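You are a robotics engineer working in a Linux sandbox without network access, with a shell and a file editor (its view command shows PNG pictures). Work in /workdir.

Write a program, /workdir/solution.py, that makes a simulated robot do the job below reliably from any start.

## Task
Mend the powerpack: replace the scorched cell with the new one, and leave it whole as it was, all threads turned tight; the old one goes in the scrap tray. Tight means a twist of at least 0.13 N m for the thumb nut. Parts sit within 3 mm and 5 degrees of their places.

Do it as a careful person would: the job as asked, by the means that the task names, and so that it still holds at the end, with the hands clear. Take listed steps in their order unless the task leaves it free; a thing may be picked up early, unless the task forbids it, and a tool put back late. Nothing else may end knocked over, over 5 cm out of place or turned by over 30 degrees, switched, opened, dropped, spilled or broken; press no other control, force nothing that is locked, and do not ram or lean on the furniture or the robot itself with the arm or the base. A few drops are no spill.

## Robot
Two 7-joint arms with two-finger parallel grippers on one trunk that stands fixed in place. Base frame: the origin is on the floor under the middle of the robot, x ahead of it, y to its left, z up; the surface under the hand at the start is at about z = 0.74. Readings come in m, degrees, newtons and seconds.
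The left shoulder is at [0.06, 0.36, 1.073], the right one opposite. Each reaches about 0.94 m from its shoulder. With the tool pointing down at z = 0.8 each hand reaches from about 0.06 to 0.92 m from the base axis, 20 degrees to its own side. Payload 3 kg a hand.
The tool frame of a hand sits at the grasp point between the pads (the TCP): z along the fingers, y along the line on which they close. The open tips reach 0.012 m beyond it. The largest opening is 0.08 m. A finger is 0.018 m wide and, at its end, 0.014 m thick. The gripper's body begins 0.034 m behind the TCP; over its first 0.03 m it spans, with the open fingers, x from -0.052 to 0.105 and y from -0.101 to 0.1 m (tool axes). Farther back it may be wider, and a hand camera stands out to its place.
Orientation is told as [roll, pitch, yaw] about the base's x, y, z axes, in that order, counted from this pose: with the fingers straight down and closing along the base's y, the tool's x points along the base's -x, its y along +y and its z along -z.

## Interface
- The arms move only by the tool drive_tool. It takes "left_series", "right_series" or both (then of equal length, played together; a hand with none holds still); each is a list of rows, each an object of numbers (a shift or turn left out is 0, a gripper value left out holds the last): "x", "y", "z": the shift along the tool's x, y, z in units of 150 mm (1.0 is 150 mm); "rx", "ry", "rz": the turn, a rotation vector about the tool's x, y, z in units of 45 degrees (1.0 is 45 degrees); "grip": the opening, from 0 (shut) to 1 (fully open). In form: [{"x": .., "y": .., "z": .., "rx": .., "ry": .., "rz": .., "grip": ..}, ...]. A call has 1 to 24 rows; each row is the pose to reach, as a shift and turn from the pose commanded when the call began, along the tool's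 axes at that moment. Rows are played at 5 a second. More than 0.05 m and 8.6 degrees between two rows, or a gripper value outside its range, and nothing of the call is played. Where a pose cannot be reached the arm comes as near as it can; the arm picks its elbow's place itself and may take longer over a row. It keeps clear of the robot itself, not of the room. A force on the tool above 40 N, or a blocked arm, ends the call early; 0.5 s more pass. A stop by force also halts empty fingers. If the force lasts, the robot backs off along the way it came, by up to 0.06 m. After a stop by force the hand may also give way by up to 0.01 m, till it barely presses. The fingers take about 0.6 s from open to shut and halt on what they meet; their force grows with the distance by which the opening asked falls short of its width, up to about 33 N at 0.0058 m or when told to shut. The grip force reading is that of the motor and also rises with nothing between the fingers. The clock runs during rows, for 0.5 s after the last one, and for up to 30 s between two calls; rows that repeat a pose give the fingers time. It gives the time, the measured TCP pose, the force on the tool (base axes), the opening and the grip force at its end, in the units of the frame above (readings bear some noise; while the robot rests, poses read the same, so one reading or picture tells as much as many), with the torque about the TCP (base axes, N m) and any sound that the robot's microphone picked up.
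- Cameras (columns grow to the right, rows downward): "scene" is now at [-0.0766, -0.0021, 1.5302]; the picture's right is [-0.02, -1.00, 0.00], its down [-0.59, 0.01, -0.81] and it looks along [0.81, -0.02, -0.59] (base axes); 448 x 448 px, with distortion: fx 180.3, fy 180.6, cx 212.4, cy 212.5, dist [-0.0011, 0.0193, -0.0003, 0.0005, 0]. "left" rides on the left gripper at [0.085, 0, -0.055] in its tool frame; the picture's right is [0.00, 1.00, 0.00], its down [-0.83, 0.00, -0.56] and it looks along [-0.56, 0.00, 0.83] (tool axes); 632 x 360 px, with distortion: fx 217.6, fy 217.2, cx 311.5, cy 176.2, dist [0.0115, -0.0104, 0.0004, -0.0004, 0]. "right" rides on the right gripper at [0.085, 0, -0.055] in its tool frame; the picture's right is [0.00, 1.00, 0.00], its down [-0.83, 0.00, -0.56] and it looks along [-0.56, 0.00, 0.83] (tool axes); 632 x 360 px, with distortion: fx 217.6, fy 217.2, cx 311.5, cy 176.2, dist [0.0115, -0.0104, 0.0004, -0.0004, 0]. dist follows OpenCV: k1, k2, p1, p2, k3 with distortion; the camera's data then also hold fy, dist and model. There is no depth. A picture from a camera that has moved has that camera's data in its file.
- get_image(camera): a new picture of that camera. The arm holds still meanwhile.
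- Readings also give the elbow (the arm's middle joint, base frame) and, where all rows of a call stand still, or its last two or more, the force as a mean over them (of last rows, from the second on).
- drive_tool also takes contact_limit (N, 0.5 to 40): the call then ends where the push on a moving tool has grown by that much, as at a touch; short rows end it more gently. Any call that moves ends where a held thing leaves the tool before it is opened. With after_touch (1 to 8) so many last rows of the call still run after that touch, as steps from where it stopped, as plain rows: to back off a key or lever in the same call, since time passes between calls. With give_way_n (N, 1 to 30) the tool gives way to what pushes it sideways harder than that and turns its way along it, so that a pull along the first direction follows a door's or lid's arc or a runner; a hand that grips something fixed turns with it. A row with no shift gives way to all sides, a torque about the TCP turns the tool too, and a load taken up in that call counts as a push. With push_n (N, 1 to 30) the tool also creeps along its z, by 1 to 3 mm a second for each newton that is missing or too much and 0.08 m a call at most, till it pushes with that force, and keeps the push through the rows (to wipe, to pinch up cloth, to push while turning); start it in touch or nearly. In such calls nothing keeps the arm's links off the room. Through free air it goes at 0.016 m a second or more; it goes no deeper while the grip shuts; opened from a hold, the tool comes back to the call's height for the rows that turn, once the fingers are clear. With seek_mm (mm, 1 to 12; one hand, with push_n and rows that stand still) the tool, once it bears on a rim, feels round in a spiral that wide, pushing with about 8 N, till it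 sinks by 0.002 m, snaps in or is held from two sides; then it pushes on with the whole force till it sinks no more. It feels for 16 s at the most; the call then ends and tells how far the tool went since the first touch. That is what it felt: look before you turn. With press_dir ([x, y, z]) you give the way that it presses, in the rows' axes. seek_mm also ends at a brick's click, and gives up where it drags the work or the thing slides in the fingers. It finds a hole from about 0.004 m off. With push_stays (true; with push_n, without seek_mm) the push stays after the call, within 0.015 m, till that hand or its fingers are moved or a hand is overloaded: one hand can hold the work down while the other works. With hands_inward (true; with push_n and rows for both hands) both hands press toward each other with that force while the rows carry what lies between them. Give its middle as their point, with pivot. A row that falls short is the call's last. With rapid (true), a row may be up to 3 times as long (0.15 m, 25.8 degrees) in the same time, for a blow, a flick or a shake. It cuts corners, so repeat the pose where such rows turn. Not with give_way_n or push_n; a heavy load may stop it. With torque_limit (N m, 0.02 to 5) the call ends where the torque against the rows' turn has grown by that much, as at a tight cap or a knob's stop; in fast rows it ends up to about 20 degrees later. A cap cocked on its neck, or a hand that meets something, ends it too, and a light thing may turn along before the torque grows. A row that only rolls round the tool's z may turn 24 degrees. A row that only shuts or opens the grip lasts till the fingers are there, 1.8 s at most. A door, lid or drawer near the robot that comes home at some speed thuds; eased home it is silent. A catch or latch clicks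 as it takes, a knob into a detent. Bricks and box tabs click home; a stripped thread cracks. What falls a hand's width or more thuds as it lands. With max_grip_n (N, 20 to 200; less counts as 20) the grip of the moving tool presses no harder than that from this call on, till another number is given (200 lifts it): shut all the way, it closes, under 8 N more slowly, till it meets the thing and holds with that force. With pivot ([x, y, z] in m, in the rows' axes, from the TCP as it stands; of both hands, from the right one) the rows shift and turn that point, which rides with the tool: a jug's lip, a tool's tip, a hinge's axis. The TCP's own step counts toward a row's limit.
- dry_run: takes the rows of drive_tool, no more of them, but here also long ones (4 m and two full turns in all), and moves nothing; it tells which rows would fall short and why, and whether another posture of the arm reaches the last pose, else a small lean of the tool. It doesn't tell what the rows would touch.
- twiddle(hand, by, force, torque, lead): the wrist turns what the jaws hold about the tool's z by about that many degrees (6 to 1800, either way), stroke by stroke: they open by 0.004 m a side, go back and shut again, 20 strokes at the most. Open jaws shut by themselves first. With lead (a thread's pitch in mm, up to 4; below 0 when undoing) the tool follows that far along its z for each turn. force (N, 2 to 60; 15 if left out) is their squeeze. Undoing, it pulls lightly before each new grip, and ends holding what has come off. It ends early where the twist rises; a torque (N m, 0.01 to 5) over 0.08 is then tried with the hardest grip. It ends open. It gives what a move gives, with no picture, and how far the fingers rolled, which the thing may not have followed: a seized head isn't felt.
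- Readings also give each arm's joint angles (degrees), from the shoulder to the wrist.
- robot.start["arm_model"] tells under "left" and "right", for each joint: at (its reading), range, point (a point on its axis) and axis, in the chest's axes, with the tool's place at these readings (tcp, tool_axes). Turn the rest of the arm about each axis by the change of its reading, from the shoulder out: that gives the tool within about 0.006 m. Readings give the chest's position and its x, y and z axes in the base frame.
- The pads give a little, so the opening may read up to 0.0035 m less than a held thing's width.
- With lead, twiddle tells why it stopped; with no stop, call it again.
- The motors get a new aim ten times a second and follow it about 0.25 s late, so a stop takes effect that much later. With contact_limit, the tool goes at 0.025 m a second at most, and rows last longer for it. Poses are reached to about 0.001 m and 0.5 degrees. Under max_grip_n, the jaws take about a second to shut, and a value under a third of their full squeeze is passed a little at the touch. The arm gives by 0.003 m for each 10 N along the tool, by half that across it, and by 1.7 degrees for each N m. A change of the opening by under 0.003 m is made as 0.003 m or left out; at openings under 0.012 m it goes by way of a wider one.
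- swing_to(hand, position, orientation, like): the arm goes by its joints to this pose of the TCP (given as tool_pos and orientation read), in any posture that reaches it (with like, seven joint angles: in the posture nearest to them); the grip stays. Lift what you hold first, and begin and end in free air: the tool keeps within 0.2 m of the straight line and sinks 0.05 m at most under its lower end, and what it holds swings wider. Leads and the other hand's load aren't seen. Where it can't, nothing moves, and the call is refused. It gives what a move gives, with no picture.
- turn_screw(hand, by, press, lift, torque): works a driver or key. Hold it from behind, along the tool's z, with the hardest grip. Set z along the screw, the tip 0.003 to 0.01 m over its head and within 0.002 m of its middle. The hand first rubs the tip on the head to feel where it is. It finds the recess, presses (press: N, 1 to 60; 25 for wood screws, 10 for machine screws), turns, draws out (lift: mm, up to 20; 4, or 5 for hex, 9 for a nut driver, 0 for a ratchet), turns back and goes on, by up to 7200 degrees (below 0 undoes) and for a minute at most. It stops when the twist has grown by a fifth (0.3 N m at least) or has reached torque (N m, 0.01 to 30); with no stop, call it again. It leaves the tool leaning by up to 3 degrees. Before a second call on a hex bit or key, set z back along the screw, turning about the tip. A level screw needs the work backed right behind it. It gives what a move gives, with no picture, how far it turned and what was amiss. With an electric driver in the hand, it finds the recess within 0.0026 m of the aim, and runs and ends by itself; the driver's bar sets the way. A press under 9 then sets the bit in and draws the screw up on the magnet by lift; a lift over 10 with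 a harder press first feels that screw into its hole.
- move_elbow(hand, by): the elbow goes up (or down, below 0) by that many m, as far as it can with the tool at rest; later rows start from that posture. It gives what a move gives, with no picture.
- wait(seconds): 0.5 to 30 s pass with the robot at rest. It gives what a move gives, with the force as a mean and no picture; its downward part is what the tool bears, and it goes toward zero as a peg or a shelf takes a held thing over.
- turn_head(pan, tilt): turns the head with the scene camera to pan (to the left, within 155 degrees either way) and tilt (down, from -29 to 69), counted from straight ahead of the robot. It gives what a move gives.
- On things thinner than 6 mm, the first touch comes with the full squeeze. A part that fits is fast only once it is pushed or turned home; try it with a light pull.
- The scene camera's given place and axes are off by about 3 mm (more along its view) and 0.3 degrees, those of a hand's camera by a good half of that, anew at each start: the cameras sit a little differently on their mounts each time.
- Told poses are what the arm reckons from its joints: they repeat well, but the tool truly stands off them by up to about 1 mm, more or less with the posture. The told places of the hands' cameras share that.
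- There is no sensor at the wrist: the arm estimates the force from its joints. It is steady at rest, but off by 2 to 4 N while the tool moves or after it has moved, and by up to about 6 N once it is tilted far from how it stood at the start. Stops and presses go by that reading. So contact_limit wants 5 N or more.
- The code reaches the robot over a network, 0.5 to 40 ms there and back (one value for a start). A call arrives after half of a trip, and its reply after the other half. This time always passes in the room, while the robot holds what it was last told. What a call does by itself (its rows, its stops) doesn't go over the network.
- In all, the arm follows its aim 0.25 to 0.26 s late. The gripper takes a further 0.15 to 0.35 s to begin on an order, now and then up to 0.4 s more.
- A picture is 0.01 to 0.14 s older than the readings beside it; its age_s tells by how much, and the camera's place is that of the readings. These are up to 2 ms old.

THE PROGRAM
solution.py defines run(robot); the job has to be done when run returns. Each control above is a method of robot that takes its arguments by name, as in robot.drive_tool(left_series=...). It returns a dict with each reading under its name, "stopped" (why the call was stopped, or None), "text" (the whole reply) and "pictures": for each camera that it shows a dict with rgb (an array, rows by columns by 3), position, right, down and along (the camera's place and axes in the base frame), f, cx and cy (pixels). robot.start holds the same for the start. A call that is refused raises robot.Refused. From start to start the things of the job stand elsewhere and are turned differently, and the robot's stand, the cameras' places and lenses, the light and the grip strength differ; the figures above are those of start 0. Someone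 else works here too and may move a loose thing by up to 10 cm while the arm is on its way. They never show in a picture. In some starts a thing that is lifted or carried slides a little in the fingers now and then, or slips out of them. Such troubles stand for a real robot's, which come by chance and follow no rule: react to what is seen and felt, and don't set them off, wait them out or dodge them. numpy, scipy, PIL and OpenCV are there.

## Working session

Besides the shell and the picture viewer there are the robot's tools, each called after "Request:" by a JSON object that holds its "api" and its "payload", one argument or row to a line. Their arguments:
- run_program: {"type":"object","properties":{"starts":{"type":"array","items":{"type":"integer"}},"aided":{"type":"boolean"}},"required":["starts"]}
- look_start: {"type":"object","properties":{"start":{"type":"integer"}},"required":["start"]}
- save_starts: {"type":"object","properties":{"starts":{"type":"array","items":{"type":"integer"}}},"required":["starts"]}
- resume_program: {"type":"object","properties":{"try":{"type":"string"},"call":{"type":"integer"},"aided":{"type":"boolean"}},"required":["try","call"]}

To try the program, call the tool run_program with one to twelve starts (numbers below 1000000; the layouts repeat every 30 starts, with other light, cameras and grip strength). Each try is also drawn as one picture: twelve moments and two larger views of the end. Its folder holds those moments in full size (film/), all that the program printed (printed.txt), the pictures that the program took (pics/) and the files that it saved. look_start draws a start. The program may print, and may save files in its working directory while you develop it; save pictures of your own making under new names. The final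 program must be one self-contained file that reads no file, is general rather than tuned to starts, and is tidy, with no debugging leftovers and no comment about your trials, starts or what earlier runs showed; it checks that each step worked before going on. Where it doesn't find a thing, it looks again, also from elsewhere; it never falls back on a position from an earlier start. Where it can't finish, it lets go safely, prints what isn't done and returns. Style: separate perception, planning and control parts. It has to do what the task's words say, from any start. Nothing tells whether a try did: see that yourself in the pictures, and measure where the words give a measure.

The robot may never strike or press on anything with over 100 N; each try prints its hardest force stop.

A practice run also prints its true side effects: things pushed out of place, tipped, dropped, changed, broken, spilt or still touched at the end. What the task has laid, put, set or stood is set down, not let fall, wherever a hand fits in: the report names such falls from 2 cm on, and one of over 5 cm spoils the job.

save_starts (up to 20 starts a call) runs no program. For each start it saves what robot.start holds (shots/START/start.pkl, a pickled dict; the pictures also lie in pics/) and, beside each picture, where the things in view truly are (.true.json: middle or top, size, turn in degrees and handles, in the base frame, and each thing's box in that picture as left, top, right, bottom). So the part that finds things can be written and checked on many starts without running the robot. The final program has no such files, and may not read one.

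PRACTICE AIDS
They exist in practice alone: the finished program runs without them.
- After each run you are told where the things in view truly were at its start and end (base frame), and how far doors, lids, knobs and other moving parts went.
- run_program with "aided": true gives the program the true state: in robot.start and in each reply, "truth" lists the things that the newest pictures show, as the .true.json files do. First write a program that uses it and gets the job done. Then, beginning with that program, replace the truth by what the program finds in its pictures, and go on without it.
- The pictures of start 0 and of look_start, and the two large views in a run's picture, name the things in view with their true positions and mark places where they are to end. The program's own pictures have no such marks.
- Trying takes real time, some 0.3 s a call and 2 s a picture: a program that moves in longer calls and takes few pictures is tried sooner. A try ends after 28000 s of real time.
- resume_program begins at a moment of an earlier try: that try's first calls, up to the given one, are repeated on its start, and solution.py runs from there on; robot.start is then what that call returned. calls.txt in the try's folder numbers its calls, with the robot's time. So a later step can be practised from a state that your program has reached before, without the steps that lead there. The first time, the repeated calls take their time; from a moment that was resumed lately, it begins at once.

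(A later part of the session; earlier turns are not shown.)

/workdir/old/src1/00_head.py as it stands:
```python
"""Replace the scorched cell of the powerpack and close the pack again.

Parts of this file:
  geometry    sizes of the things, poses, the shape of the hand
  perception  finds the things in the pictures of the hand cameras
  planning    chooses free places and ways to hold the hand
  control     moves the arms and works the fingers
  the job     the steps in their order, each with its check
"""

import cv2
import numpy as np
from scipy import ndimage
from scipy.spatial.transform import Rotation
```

View /workdir/v/a.png

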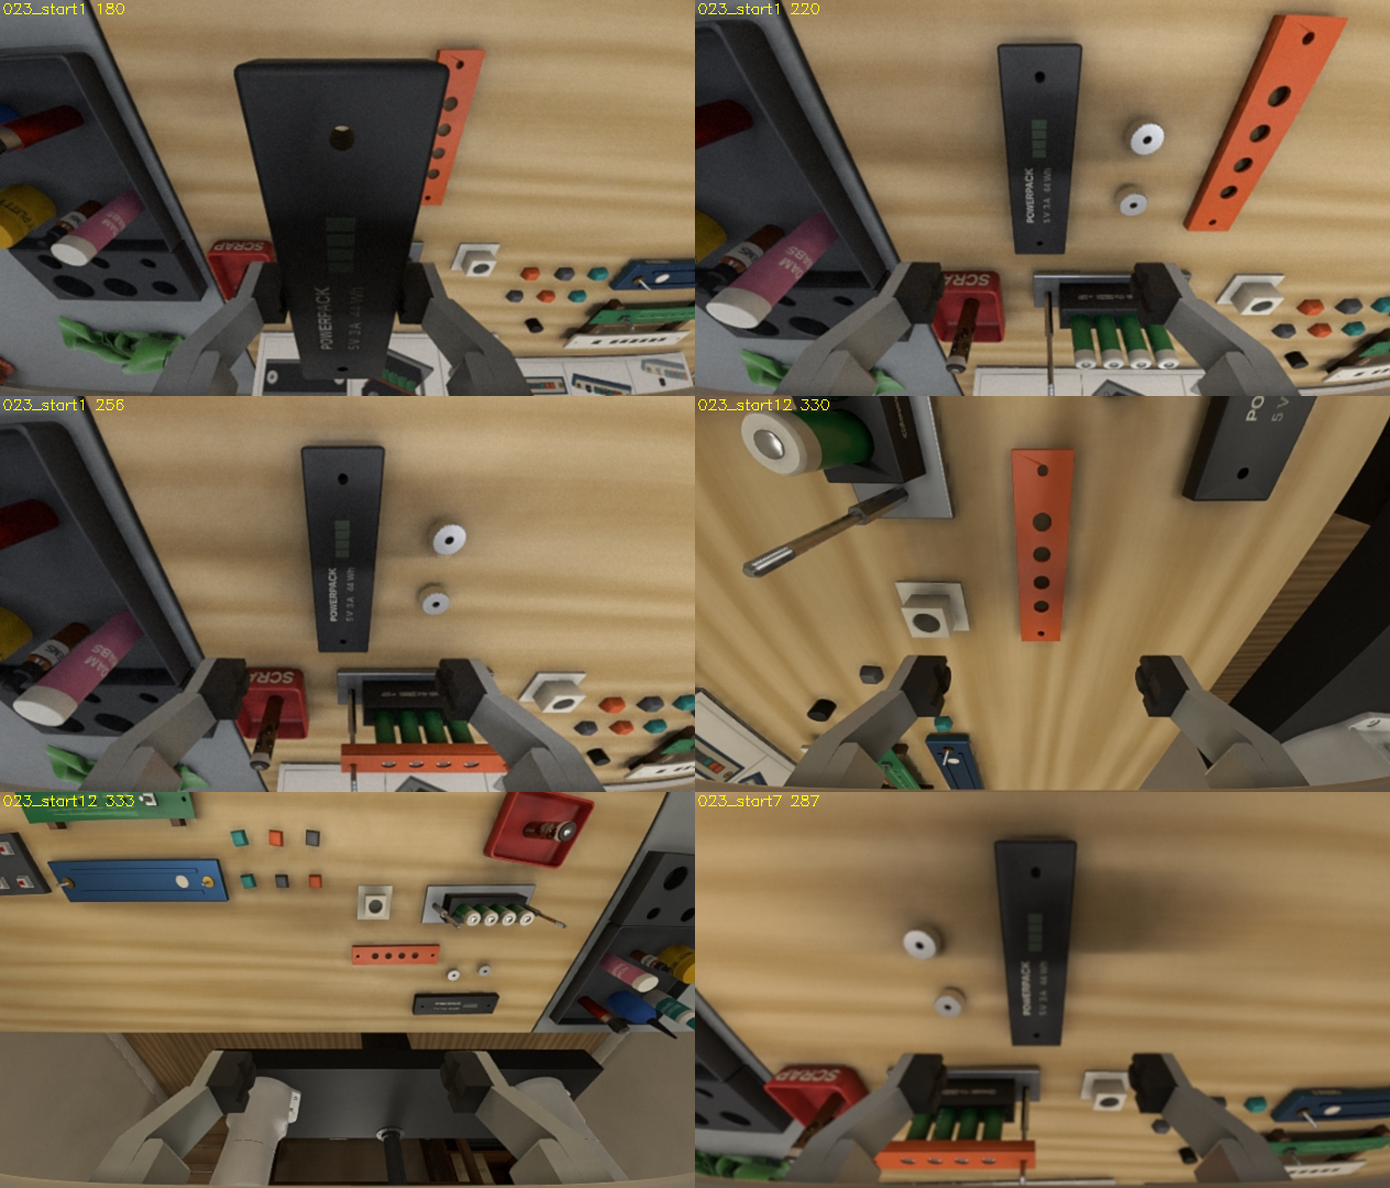

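```bash
cd /workdir && ls && wc -l src/*.py && cat mk.sh && cat src/00_head.py src/10_geometry.py
```

```text
__pycache__
dev
mk.sh
mont.py
old
pics
runs
shots
solution.py
src
start0
tab.py
v
   19 src/00_head.py
  309 src/10_geometry.py
  283 src/20_percept.py
  120 src/30_plan.py
  155 src/40_control.py
  417 src/50_job.py
 1303 total
#!/bin/sh
cd /workdir; cat src/*.py > solution.py
[ "$1" = dev ] && cat dev/hook.py $2 >> solution.py
python3 -m py_compile solution.py && wc -l solution.py
"""Replace the scorched cell of the powerpack and close the pack again.

Parts of this file:
  geometry    poses, and the sizes, shapes and colours of the things
  perception  finds the things in the pictures of the hand cameras
  planning    chooses free places and ways to hold the hand
  control     moves the arms and works the fingers
  the job     the steps in their order, each with its check
"""

import copy
from collections import Counter
from functools import partial

import cv2
import numpy as np
from scipy import ndimage
from scipy.spatial.transform import Rotation

# ======================================================================== geometry
# Lengths are in m and angles in degrees. A pose is [x, y, z, roll, pitch, yaw]. A thing's own frame
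# has its origin in the middle of its underside and x along its length. A hand's frame has its origin
# at the TCP, z from the fingertips toward the wrist, and the camera on the side of -x.

TABLE = 0.74
ENDS = (-1, 1)
STUD_X, STUD_TOP = 0.063, 0.099
SOCKET_X = (-0.0338, -0.0113, 0.0113, 0.0338)
SOCKET_FLOOR, HOLDER_TOP = 0.008, 0.030
CELL_RADIUS, CELL_NECK, CELL_TOP = 0.0088, 0.058, 0.065
FRAME_SEAT, FRAME_HEIGHT = 0.066, 0.009
LID_SEAT, LID_HEIGHT = 0.075, 0.015
NUT_SEAT, NUT_HEIGHT, NUT_RADIUS = 0.090, 0.013, 0.01025
TRAY_FLOOR = 0.004
THREAD_PITCH, THREAD_LENGTH = 0.0008, 0.005


def turned(roll, pitch, yaw):
    """The rotation by these angles about the x, y and z axes, in that order."""
    angles = np.radians([roll, pitch, yaw])
    (cr, cp, cy), (sr, sp, sy) = np.cos(angles), np.sin(angles)
    return np.array([[cy * cp, cy * sp * sr - sy * cr, cy * sp * cr + sy * sr],
                     [sy * cp, sy * sp * sr + cy * cr, sy * sp * cr - cy * sr],
                     [-sp, cp * sr, cp * cr]])


def nearest_turn(angle, wanted, period):
    """The angle, changed by whole periods so that it lies nearest to the wanted one."""
    return angle + period * np.round((wanted - angle) / period)


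def at(x=0.0, y=0.0, z=0.0, roll=0.0, pitch=0.0, yaw=0.0):
    return np.array([x, y, z, roll, pitch, yaw], float)


def to_base(pose, points):
    """Points given in the frame of the pose, in the frame in which the pose is given."""
    return np.asarray(points, float) @ turned(*pose[3:]).T + pose[:3]


def to_own(pose, points):
    return (np.asarray(points, float) - pose[:3]) @ turned(*pose[3:])


def pose_of(position, axes):
    roll, pitch, yaw = np.degrees([np.arctan2(axes[2, 1], axes[2, 2]), np.arcsin(np.clip(-axes[2, 0], -1, 1)),
                                   np.arctan2(axes[1, 0], axes[0, 0])])
    return at(*position, roll, pitch, nearest_turn(yaw, 90, 360))


def compose(frame, pose):
    """A pose given in the frame, in the frame in which that is given."""
    return pose_of(to_base(frame, pose[:3]), turned(*frame[3:]) @ turned(*pose[3:]))


def relative(frame, pose):
    return pose_of(to_own(frame, pose[:3]), turned(*frame[3:]).T @ turned(*pose[3:]))


def apart(one, other):
    """The level distance of two poses or places."""
    return np.linalg.norm(np.asarray(one)[..., :2] - np.asarray(other)[..., :2], axis=-1)


def unit(vectors):
    return vectors / np.maximum(np.linalg.norm(vectors, axis=-1, keepdims=True), 1e-12)


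def lattice(xs, ys, zs):
    return np.stack(np.meshgrid(xs, ys, zs, indexing="ij"), axis=-1).reshape(-1, 3)


def ring(radius, z, x=0.0, count=12):
    angle = np.linspace(0, 2 * np.pi, count, endpoint=False)
    return np.stack([x + radius * np.cos(angle), radius * np.sin(angle), np.full(count, z)], axis=1)


def border(length, width, z, count=28):
    """Points all round a level rectangle."""
    steps = np.linspace(0, 2 * (length + width), count, endpoint=False)
    corners = np.cumsum([0, length, width, length, width])
    x, y = np.interp(steps, corners, [-1, 1, 1, -1, -1]), np.interp(steps, corners, [-1, -1, 1, 1, -1])
    return np.stack([x * length / 2, y * width / 2, np.full(count, z)], axis=1)


class Solid:
    """A part of a thing. Its `trait` is what it has more of than its surroundings in a picture
    (None: it only hides others); `rim` uses the edge of its top instead of its silhouette."""

    SPACING = 0.002

    def __init__(self, x, low, high, trait, rim):
        self.x, self.low, self.high, self.trait, self.rim = x, low, high, trait, rim

    @staticmethod
    def _span(start, ray, low, high):
        ray = np.where(np.abs(ray) < 1e-9, 1e-9, ray)
        a, b = (low - start) / ray, (high - start) / ray
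        return np.minimum(a, b), np.maximum(a, b)

    def hides(self, eye, points, margin):
        """Which points lie behind this solid, grown by the margin."""
        ray = points - eye
        enter, leave = self._span(eye[2], ray[:, 2], self.low - margin, self.high + margin)
        side_enter, side_leave = self._side_span(eye[:2] - (self.x, 0.0), ray[:, :2], margin)
        enter, leave = np.maximum(enter, side_enter), np.minimum(leave, side_leave)
        return (enter < leave) & (leave > 0) & (enter < 1 - 2 * abs(margin) / np.linalg.norm(ray, axis=1))


class Box(Solid):
    def __init__(self, length, width, low, high, trait, rim=False, rounding=0.0):
        super().__init__(0.0, low, high, trait, rim)
        self.half = np.array([length, width, high - low]) / 2
        self.rounding = rounding
        self.hull = lattice([-length / 2, length / 2], [-width / 2, width / 2], [low, high])

    def _side_span(self, start, ray, margin):
        enter, leave = self._span(start, ray, -self.half[:2] - margin, self.half[:2] + margin)
        return enter.max(axis=1), leave.min(axis=1)

    def outline(self, eye):
        """Points of the outline as seen from the eye, its direction there and the way outward."""
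        middle, core, axes = np.array([0.0, 0.0, (self.low + self.high) / 2]), self.half - self.rounding, np.eye(3)
        strokes = []
        for along, a, b in ((0, 1, 2), (1, 0, 2), (2, 0, 1)):
            steps = np.arange(-core[along] + self.SPACING, core[along] - self.SPACING / 2, self.SPACING)
            for sign_a, sign_b in ((1, 1), (1, -1), (-1, 1), (-1, -1)):
                face_a, face_b = sign_a * axes[a], sign_b * axes[b]
                corner = middle + core * (face_a + face_b)
                if self.rim:
                    wanted, outward = b == 2 and sign_b > 0, face_a
                else:
                    wanted, outward = (face_a @ (eye - corner)) * (face_b @ (eye - corner)) < 0, face_a + face_b
                if wanted and len(steps):
                    points = corner + steps[:, None] * axes[along]
                    normal = unit(np.cross(axes[along], eye - points))
                    normal *= np.sign(normal @ outward)[:, None]
                    strokes.append((points + self.rounding * normal, np.tile(axes[along], (len(steps), 1)), normal))
        return [np.concatenate(column) for column in zip(*strokes)]


class Drum(Solid):
    def __init__(self, x, radius, low, high, trait, rim=False):
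        super().__init__(x, low, high, trait, rim)
        self.radius = radius
        self.hull = np.concatenate([ring(radius, low, x), ring(radius, high, x)])

    def _side_span(self, start, ray, margin):
        a, b = np.maximum((ray ** 2).sum(axis=1), 1e-12), ray @ start
        root = np.sqrt(np.maximum(b * b - a * (start @ start - (self.radius + margin) ** 2), 0.0))
        return (-b - root) / a, (-b + root) / a

    def outline(self, eye):
        """Points of the outline as seen from the eye, its direction there and the way outward."""
        axis, up = np.array([self.x, 0.0, 0.0]), np.array([0.0, 0.0, 1.0])
        angle = np.linspace(0, 2 * np.pi, max(12, int(8 * self.radius / self.SPACING)), endpoint=False)
        spoke = np.stack([np.cos(angle), np.sin(angle), 0 * angle], axis=1)
        facing = spoke @ (eye - axis) > self.radius
        strokes = []
        for height, end_seen in ((self.high, eye[2] > self.high), (self.low, eye[2] < self.low)):
            wanted = np.full(len(angle), height == self.high) if self.rim else facing != end_seen
            strokes.append((axis + self.radius * spoke[wanted] + height * up, np.cross(up, spoke[wanted]), spoke[wanted]))
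        distance = np.linalg.norm((eye - axis)[:2])
        if not self.rim and distance > self.radius:
            heights = np.arange(self.low + self.SPACING, self.high - self.SPACING / 2, self.SPACING)
            for sign in (-1, 1):
                side = np.arctan2(eye[1], eye[0] - self.x) + sign * np.arccos(self.radius / distance)
                normal = np.tile([np.cos(side), np.sin(side), 0.0], (len(heights), 1))
                strokes.append((axis + self.radius * normal + heights[:, None] * up, np.tile(up, (len(heights), 1)), normal))
        return [np.concatenate(column) for column in zip(*strokes)]


def nut_shape(x=0.0, low=0.0, trait="grey"):
    top = low + NUT_HEIGHT
    return [Drum(x, NUT_RADIUS, low, top, trait, rim=True), Drum(x, 0.0024, top, top, "dark", rim=True)]


def cell_shape(x=0.0, low=0.0, scorched=False, trait="grey"):
    return [Drum(x, CELL_RADIUS, low + 0.001, low + CELL_NECK, "dark" if scorched else "green"),
            Drum(x, CELL_RADIUS, low + CELL_NECK, low + CELL_TOP, "dark" if scorched else trait, rim=scorched)]


def frame_shape(low=0.0):
    return [Box(0.146, 0.034, low, low + FRAME_HEIGHT, "red")]


def lid_shape(low=0.0):
    return [Box(0.1563, 0.044, low - 0.001, low + LID_HEIGHT, "dark", rounding=0.0019)]


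def end_marks(colour, least, length, width, z):
    """Marks just inside both ends of a level rectangle."""
    return [(colour, least, lattice(end * (length / 2 - np.array([0.004, 0.008])), np.linspace(-0.4, 0.4, 5) * width, [z]))
            for end in ENDS]


class Thing:
    """A thing of the job. Its pose is where it was last seen on the table; None while it is in a hand
    or on the pack. It is `lost` as long as it has to be looked for.

    period    the turn after which it has the same outline; 0 if it is round
    rests     (height of its origin, pitch) for each way in which it may lie on the table
    shape     its solids
    marks     (colour, least share, points): what a picture has to show where it is
    width     its size between the fingers
    hold_at   the height of the TCP over its underside when it is held
    headroom  the height to be kept free over it"""

    period, headroom, hold_at = 0, 0.0, 0.0135
    rests = ((TABLE, 0.0),)

    def __init__(self, name):
        self.name, self.pose, self.lost = name, None, False

    @property
    def hull(self):
        return np.concatenate([solid.hull for solid in self.shape])

    def states(self):
        """The thing in each state in which it may be met."""
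        return [self]


class Nut(Thing):
    width = 2 * NUT_RADIUS
    shape = nut_shape()
    marks = (("pale", 0.6, ring(0.0068, NUT_HEIGHT)), ("no pale", 0.5, ring(0.018, 0.009)))


class Cell(Thing):
    width, hold_at = 2 * CELL_RADIUS, 0.063
    rests = ((TABLE, 0.0), (TABLE + CELL_RADIUS, -90.0))

    def __init__(self, name, scorched=False):
        super().__init__(name)
        self.shape = cell_shape(scorched=scorched)
        self.marks = (("brown" if scorched else "green", 0.35, lattice([0.0], [0.0], np.linspace(0.004, 0.034, 7))),
                      ("no ground", 0.4, ring(0.006, CELL_TOP)), ("ground", 0.3, ring(0.018, 0.02)))


class Frame(Thing):
    period, width = 180, 0.034
    shape = frame_shape()
    marks = (("orange", 0.7, border(0.10, 0.026, FRAME_HEIGHT, 10)), *end_marks("orange", 0.5, 0.146, 0.034, FRAME_HEIGHT),
             ("no orange", 0.7, border(0.17, 0.06, FRAME_HEIGHT, 14)))


class Lid(Thing):
    """Its lettering is on the side of its +x. The frame may cling to it and then lies under it."""

    period, width = 180, 0.044
    rests = ((TABLE, 0.0), (TABLE + FRAME_HEIGHT, 0.0))
    shape = lid_shape()
    marks = (("dark", 0.7, border(0.10, 0.034, LID_HEIGHT, 10)), *end_marks("dark", 0.6, 0.156, 0.044, LID_HEIGHT),
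             ("wood", 0.4, border(0.18, 0.07, LID_HEIGHT, 14)))
    LETTERING = lattice(np.linspace(0.004, 0.036, 17), np.linspace(-0.011, 0.011, 12), [LID_HEIGHT])


class Tray(Thing):
    period, headroom = 180, 0.07
    shape = [Box(0.100, 0.075, 0.0, 0.025, "red", rounding=0.002)]
    marks = (("red", 0.5, border(0.05, 0.04, 0.015, 8)), ("red", 0.6, border(0.09, 0.065, 0.025)),
             ("no red", 0.5, border(0.116, 0.091, 0.025)))


class Pack(Thing):
    """The powerpack with what is on it: `cells` tells for each filled socket whether its cell is
    scorched, `nuts` for each end with a nut how high that stands above its seat."""

    period = 180

    def __init__(self, name):
        super().__init__(name)
        self.frame = self.lid = True
        self.cells, self.nuts = dict.fromkeys(range(len(SOCKET_X)), False), dict.fromkeys(ENDS, 0.0)

    def states(self):
        """With the lid on top, with the frame on top, and open."""
        states = [copy.copy(self) for _ in range(3)]
        for state, (lid, frame) in zip(states, ((True, self.frame), (False, True), (False, False))):
            state.lid, state.frame, state.nuts = lid, frame, {}
        return states

    @property
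    def shape(self):
        solids = [Box(0.154, 0.0546, 0.0, SOCKET_FLOOR, "pale", rim=True), Box(0.104, 0.030, SOCKET_FLOOR, HOLDER_TOP, "dark")]
        for end in ENDS:
            solids += [Drum(end * STUD_X, 0.0045, SOCKET_FLOOR, 0.045, None), Drum(end * STUD_X, 0.0025, 0.045, STUD_TOP, None)]
        for socket, scorched in self.cells.items():
            solids += cell_shape(SOCKET_X[socket], SOCKET_FLOOR, scorched, None if self.frame else "pale")
        for end, rise in self.nuts.items():
            solids += nut_shape(end * STUD_X, NUT_SEAT + rise, "pale")
        if self.lid:
            return solids + [Box(0.146, 0.034, FRAME_SEAT, LID_SEAT, None)] + lid_shape(LID_SEAT)
        return solids + (frame_shape(FRAME_SEAT) if self.frame else [])

    @property
    def marks(self):
        plate = end_marks("no ground", 0.6, 0.154, 0.054, SOCKET_FLOOR)
        if self.lid:
            nuts = [("pale", 0.4, ring(0.0068, NUT_SEAT + NUT_HEIGHT + rise, end * STUD_X, 8)) for end, rise in self.nuts.items()]
            return [("dark", 0.7, border(0.08, 0.034, NUT_SEAT, 10)), *nuts, *end_marks("dark", 0.25, 0.156, 0.05, NUT_SEAT),
                    ("wood", 0.15, border(0.18, 0.07, NUT_SEAT, 14)), *plate]
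        if self.frame:
            return [("orange", 0.6, border(0.10, 0.026, LID_SEAT, 10)), *end_marks("orange", 0.4, 0.146, 0.034, LID_SEAT), *plate]
        tops = [ring(0.006, SOCKET_FLOOR + CELL_TOP, SOCKET_X[socket], 6) for socket, scorched in self.cells.items() if not scorched]
        return [("no wood", 0.75, border(0.10, 0.04, SOCKET_FLOOR, 10)), ("pale", 0.4, np.concatenate(tops)), *plate]
```

```bash
cd /workdir && cat src/20_percept.py
```

```text
# ====================================================================== perception


def ramp(values, low, high):
    return np.clip((values - low) / (high - low), 0.0, 1.0)


class View:
    """One picture of a hand camera, taken with the hand at `frame`. `mount` is the shift and the turn,
    in its own axes, by which the camera is off its told place on the hand."""

    EYE = np.array([-0.085, 0.0, 0.055])
    AXES = np.array([[0.0, 1.0, 0.0], [0.82687, 0.0, 0.56239], [0.56239, 0.0, -0.82687]])

    def __init__(self, picture, frame, mount, gap):
        self.frame, self.mount = frame.copy(), mount.copy()
        self.focal = np.array([picture["f"], picture.get("fy", picture["f"])])
        self.centre = np.array([picture["cx"], picture["cy"]]) - 0.5
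        self.lens = picture.get("dist", [0.0] * 5)
        rgb = np.asarray(picture["rgb"], np.float32)
        self.clear = self._beside_fingers(rgb.shape[:2], gap)
        self._read_colours(rgb)

    def _beside_fingers(self, size, gap):
        clear = np.ones(size, np.uint8)
        inner = gap / 2 * self.focal[0] / 0.118 - 5
        for side in (-1, 1):
            corners = np.array([(inner, 52), (inner + 58, 52), (inner + 175, 190), (inner + 20, 190), (inner, 125)])
            cv2.fillPoly(clear, [np.int32(self.centre + corners * (side, 1))], 0)
        clear[:2], clear[-14:], clear[:, :2], clear[:, -2:] = 0, 0, 0, 0
        return clear.astype(np.float32)

    def _read_colours(self, rgb):
        """Traits (for edges) and shares from 0 to 1 (for areas), with the wood as the colour standard."""
        smooth = cv2.GaussianBlur(rgb, (0, 0), 0.7)
        r, g, b = np.log(smooth + 8).transpose(2, 0, 1)
        wood = (r - g > 0.05) & (r - g < 0.4) & (g - b > 0.2) & (g - b < 0.8) & (g > np.log(70)) & (self.clear > 0)
        if wood.mean() > 0.03:
            smooth *= np.array([190.0, 156.0, 103.0], np.float32) / np.median(smooth[wood], axis=0)
        red, green, blue = smooth.transpose(2, 0, 1)
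        r, g, b = np.log(smooth + 8).transpose(2, 0, 1)
        self.traits = {"dark": -red, "pale": 1.5 * blue - 0.6 * red, "green": 1.6 * (green - 0.8 * red - 0.2 * blue),
                       "red": 1.5 * (red - 1.25 * green), "grey": -150 * np.ptp([r, g, b], axis=0)}
        brightest = smooth.max(axis=2)
        self.shares = {
            "dark": ramp(brightest, 115, 85) * ramp(r - g, 0.45, 0.3) * ramp(g - r, 0.3, 0.15),
            "pale": ramp(blue, 65, 95) * ramp(r - b, 0.38, 0.22) * ramp(np.abs(r - g), 0.25, 0.15),
            "green": ramp(np.minimum(g - r, g - b), 0.05, 0.22),
            "red": ramp(r - g, 0.5, 0.75) * ramp(g - b, 0.45, 0.3),
            "orange": ramp(r - g, 0.5, 0.7) * ramp(g - b, 0.3, 0.45),
            "brown": ramp(brightest, 115, 90) * ramp(r - g, 0.15, 0.28) * ramp(g - b, 0.1, 0.25),
            "wood": ramp(r - g, 0.04, 0.1) * ramp(r - g, 0.42, 0.34) * ramp(g - b, 0.16, 0.24) * ramp(g - b, 0.85, 0.75)
            * ramp(green, 50, 65),
        }
        self.shares["ground"] = np.maximum(self.shares["wood"], self.shares["red"])
        self.shares["table"] = self.shares["wood"] * ramp(green, 90, 100)

    def in_hand(self):
        """The same view, in the frame of the hand."""
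        twin = copy.copy(self)
        twin.frame = at()
        return twin

    def without(self, points):
        """The same view, less what lies within the outline of these points."""
        twin = copy.copy(self)
        twin.clear = self.clear * ~self.silhouette(points, 4)
        return twin

    def placed(self, change=0.0):
        """The camera's place and its axes (as rows), with a change of its mount."""
        mount = self.mount + change
        return to_base(self.frame, self.EYE + mount[:3] @ self.AXES), turned(*mount[3:]) @ self.AXES @ turned(*self.frame[3:]).T

    def project(self, points, change=0.0):
        eye, axes = self.placed(change)
        local = (points - eye) @ axes.T
        depth = np.maximum(local[..., 2], 1e-4)
        x, y = np.clip(local[..., 0] / depth, -1.7, 1.7), np.clip(local[..., 1] / depth, -1.1, 1.1)
        k1, k2, p1, p2, k3 = self.lens
        r2 = x * x + y * y
        radial = 1 + r2 * (k1 + r2 * (k2 + r2 * k3))
        bent = np.stack([x * radial + 2 * p1 * x * y + p2 * (r2 + 2 * x * x),
                         y * radial + p1 * (r2 + 2 * y * y) + 2 * p2 * x * y], axis=-1)
        return bent * self.focal + self.centre

    @staticmethod
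    def sample(image, pixels):
        if pixels.size == 0:
            return np.zeros(pixels.shape[:-1], np.float32)
        grid = pixels.astype(np.float32).reshape(pixels.shape[0], -1, 2)
        return cv2.remap(image, grid, None, cv2.INTER_LINEAR, borderValue=0).reshape(pixels.shape[:-1])

    def share(self, colour, points):
        """How much of a colour (or "no" colour) shows at each set of points; nan where most are out of view."""
        u, v = np.moveaxis(np.rint(self.project(points)).astype(int), -1, 0)
        pixels = np.clip(v, 0, self.clear.shape[0] - 1), np.clip(u, 0, self.clear.shape[1] - 1)
        seen = self.clear[pixels]
        share = (self.shares[colour.split()[-1]][pixels] * seen).sum(axis=-1) / np.maximum(seen.sum(axis=-1), 1)
        return np.where(seen.mean(axis=-1) > 0.45, 1 - share if colour.startswith("no ") else share, np.nan)

    def silhouette(self, points, grown=0):
        """The pixels within the outline of these points, grown by so many."""
        mask = np.zeros(self.clear.shape, np.uint8)
        cv2.fillConvexPoly(mask, cv2.convexHull(np.int32(np.rint(self.project(points) * 8))), 1, shift=3)
        return cv2.dilate(mask, cv2.getStructuringElement(cv2.MORPH_ELLIPSE, (2 * grown + 1,) * 2)) > 0

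    def halo(self, points):
        """How much bare ground shows just outside the outline of these points."""
        around = self.silhouette(points, 5) & ~self.silhouette(points, 2) & (self.clear > 0)
        return float(self.shares["ground"][around].mean()) if around.any() else 0.0


class Edges:
    """The outline of a shape in one view, and where the picture shows it within `reach` pixels."""

    FAINT, STRONG = 3.0, 12.0

    def __init__(self, view, shape, pose, change, reach):
        self.view = view
        eye = view.placed(change)[0]
        own_eye = to_own(pose, eye)
        found = []
        for solid in (solid for solid in shape if solid.trait):
            points, along, outward = solid.outline(own_eye)
            seen = np.ones(len(points), bool)
            for other in (other for other in shape if other is not solid and other.high > other.low):
                seen &= ~other.hides(own_eye, points, 0.0008 if solid.high <= other.low + 1e-6 or other.trait is None else -0.0003)
            pixels, ahead, beside = (view.project(to_base(pose, points + 1e-4 * way), change) for way in (0, along, outward))
            normal = unit((ahead - pixels)[:, ::-1] * (1, -1))
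            normal *= np.sign((normal * (beside - pixels)).sum(axis=1))[:, None]
            seen &= view.sample(view.clear, pixels) > 0.99
            length = np.linalg.norm(ahead - pixels, axis=1) * Solid.SPACING / 1e-4
            offset, strength = self._search(view.traits[solid.trait], pixels[seen], normal[seen], reach)
            found.append((points[seen], pixels[seen], normal[seen], offset, strength, np.clip(length[seen] / 2, 0.1, 1.0)))
        self.points, self.pixels, self.normal, self.offset, self.strength, self.size = map(np.concatenate, zip(*found))

    def _search(self, trait, pixels, normal, reach):
        steps = np.arange(-reach - 1.5, reach + 1.6, 0.5)
        line = pixels[:, None] + steps[:, None] * normal[:, None]
        aside = normal[:, None, ::-1] * (1, -1)
        inside = self.view.sample(self.view.clear, line) > 0.99
        profile = sum(self.view.sample(trait, line + shift * aside) for shift in (-1, 0, 1)) / 3
        fall = (profile[:, :-4] - profile[:, 4:]) / 2 * (inside[:, :-4] & inside[:, 4:])
        steps = steps[2:-2]
        peak = (fall[:, 1:-1] >= fall[:, :-2]) & (fall[:, 1:-1] > fall[:, 2:])
        merit = np.sqrt(np.maximum(fall[:, 1:-1], 0)) * peak * (1 - 0.5 * (steps[1:-1] / reach) ** 2)
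        best, rows = merit.argmax(axis=1) + 1, np.arange(len(pixels))
        before, top, after = (fall[rows, best + shift] for shift in (-1, 0, 1))
        offset = steps[best] + 0.25 * (before - after) / np.minimum(before - 2 * top + after, -1e-6)
        return np.clip(offset, -reach, reach), ramp(top, self.FAINT, self.STRONG) * (merit[rows, best - 1] > 0)

    def misfit(self, pose, change):
        moved = self.view.project(to_base(pose, self.points), change) - self.pixels
        return (moved * self.normal).sum(axis=1) - self.offset


class Fit:
    """The pose at which a shape's outline lies on the edges of the views.

    `free` tells how far each part of the pose may be from the guess, `mount_free` the same for the
    camera's mount. `support` is the share of the outline that the pictures bear out."""

    FLAT = (0.02, 0.02, 0, 0, 0, 20)
    ROUND = (0.02, 0.02, 0, 0, 0, 0)
    NUDGE = np.array([1e-4] * 3 + [0.02] * 3 + [1e-4] * 3 + [0.02] * 3)

    def __init__(self, views, shape, guess, free=FLAT, mount_free=(0,) * 6, reaches=(9, 6, 4, 3, 2)):
        start = np.concatenate([guess, np.zeros(6)])
        spread = np.concatenate([free, mount_free]).astype(float)
        state, used = start.copy(), np.flatnonzero(spread)
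        for reach in (*reaches, None):
            edges = [Edges(view, shape, state[:6], state[6:], reach or 2) for view in views]
            strength, size = (np.concatenate([getattr(e, name) for e in edges]) for name in ("strength", "size"))

            def misfit(values):
                return np.concatenate([e.misfit(values[:6], values[6:]) for e in edges])

            error = misfit(state)
            if reach is None or not len(error) or not len(used):
                continue
            slopes = np.stack([(misfit(state + self.NUDGE * np.eye(12)[k]) - error) / self.NUDGE[k] for k in used], axis=1)
            slopes, off, step = slopes * spread[used], (state - start)[used] / spread[used], np.zeros(len(used))
            for width in reach * np.array([2.0, 1.2, 0.8, 0.6, 0.6]):
                weight = strength * size * np.clip(1 - ((error + slopes @ step) / width) ** 2, 0, 1) ** 2
                weighted = slopes.T * weight
                step = -np.linalg.solve(weighted @ slopes + np.eye(len(used)), weighted @ error + off)
            state[used] += step * spread[used]
        self.pose, self.mount_change, self.edges = state[:6], state[6:], edges
        self.seen = float(size.sum())
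        self.support = float((size * np.sqrt(strength) * (np.abs(error) < 1.2)).sum() / max(self.seen, 8.0))


def marked_poses(view, thing, places, count=4):
    """The best few poses over these places of the table at which the view shows the thing's marks."""
    marks, best = thing.marks, []
    colour, least, points = marks[0]
    anchor = np.array([0.0, 0.0, points[:, 2].mean()])
    for height, pitch in thing.rests:
        level = height + (turned(0.0, pitch, 0.0) @ anchor)[2]
        anchors = np.column_stack([places, np.full(len(places), level)])
        anchors = anchors[view.share(colour, anchors[:, None] + points[::3] * 0.3 - anchor * 0.3) >= least / 2]
        period, found, kept = 360 if pitch else thing.period, [], []
        for yaw in np.arange(0, period, 7.5) if period else [0.0]:
            axes = turned(0.0, pitch, yaw)
            origins, score = anchors - axes @ anchor, np.zeros(len(anchors))
            for mark_colour, mark_least, mark_points in marks:
                share = view.share(mark_colour, origins[:, None] + mark_points @ axes.T)
                origins, score = origins[share >= mark_least], (score + share)[share >= mark_least]
            found += [(score[k], at(*origins[k], 0.0, pitch, yaw)) for k in np.argsort(-score)[:60]]
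        for _, pose in sorted(found, key=lambda entry: -entry[0]):
            if len(kept) < count and all(apart(pose, other) > 0.009 for other in kept):
                kept.append(pose)
        best += kept
    return best


def recognise(view, thing, guess, reaches=(9, 6, 4, 3, 2)):
    """How surely the view shows the thing near the guessed pose (0: not at all), and its pose there."""
    fit = Fit([view], thing.shape, guess, Fit.FLAT if thing.period or guess[4] else Fit.ROUND, reaches=reaches)
    short = any(view.share(colour, to_base(fit.pose, points)) < least for colour, least, points in thing.marks)
    halo = view.halo(to_base(fit.pose, thing.hull))
    return (0.0 if short or fit.seen < 8 or halo < 0.3 else fit.support * np.sqrt(halo)), fit.pose


def detect(view, thing, places):
    """The surest sight of the thing over these places, as `recognise` gives it."""
    sights = [recognise(view, state, guess, (6, 4, 3, 2)) for state in thing.states() for guess in marked_poses(view, state, places)]
    return max(sights, key=lambda sight: sight[0] * (0.85 if sight[1][4] else 1.0), default=(0.0, None))


def read_pack(view, pack):
    """The pack as the view shows it at its pose, with what is on it."""
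    seen = max(pack.states(), key=lambda state: recognise(view, state, pack.pose, (3, 2))[0])
    if seen.lid:
        rises = {end: read_nut(view, pack.pose, end) for end in ENDS}
        seen.nuts = {end: rise for end, rise in rises.items() if rise is not None}
    elif not seen.frame:
        seen.cells = read_sockets(view, pack.pose)
    seen.pose = Fit([view], seen.shape, pack.pose, reaches=(3, 2)).pose
    return seen


def read_nut(view, pack_pose, end):
    """How high the nut at this end stands above its seat; None if there is none."""
    seat = compose(pack_pose, at(end * STUD_X, 0.0, NUT_SEAT))
    fit = Fit([view], nut_shape(trait="pale"), seat + at(z=0.003), (0.0004, 0.0004, 0.01, 0, 0, 0), reaches=(6, 4, 3, 2))
    there = fit.support > 0.4 and view.share("pale", to_base(fit.pose, ring(0.0068, NUT_HEIGHT))) > 0.5
    return fit.pose[2] - seat[2] if there else None


def read_sockets(view, pack_pose):
    """For each socket that holds a cell, whether that is scorched."""
    cells = {}
    for socket, x in enumerate(SOCKET_X):
        core = to_base(pack_pose, lattice([x - 0.003, x, x + 0.003], [0.0], np.linspace(0.026, 0.04, 6)))
        top = to_base(pack_pose, ring(0.006, SOCKET_FLOOR + CELL_TOP, x))
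        if view.share("green", core) > 0.3 and view.share("pale", top) > 0.4:
            cells[socket] = False
        elif view.share("brown", core) > 0.35:
            cells[socket] = True
    return cells


def frame_shows(view, pack_pose):
    """Whether a low view from the side shows the frame under the lid."""
    side = np.sign(to_own(pack_pose, view.placed()[0])[1]) * Frame.width / 2
    bands = [lattice(np.linspace(-0.06, 0.06, 25), [side], [FRAME_SEAT + z]) for z in (0.0, 0.0015, 0.003, 0.0045)]
    return np.nanmax(view.share("orange", to_base(pack_pose, np.array(bands)))) > 0.3


def lettered_way(view, lid_pose):
    """The lid's pose, turned so that the lettering is on the side of its +x."""
    ways = [lid_pose, compose(lid_pose, at(yaw=180))]
    return max(ways, key=lambda pose: view.sample(view.traits["pale"], view.project(to_base(pose, Lid.LETTERING))).mean())


def read_hold(view, thing, hold):
    """The pose of a held thing in the frame of the hand: the former one, unless another fits clearly better."""
    free = (0.004, 0.0004, 0.003, 0.5, 5, 2) if thing.period else (0.002, 0.0004, 0.003, 0.5, 5, 0)
    stayed = Fit([view.in_hand()], thing.shape, hold, 0.04 * np.array(free), reaches=(2,))
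    slid = Fit([view.in_hand()], thing.shape, hold, free, reaches=(16, 11, 7, 4, 3, 2))
    return slid.pose if slid.support > max(stayed.support + 0.2, 0.45) else hold
```

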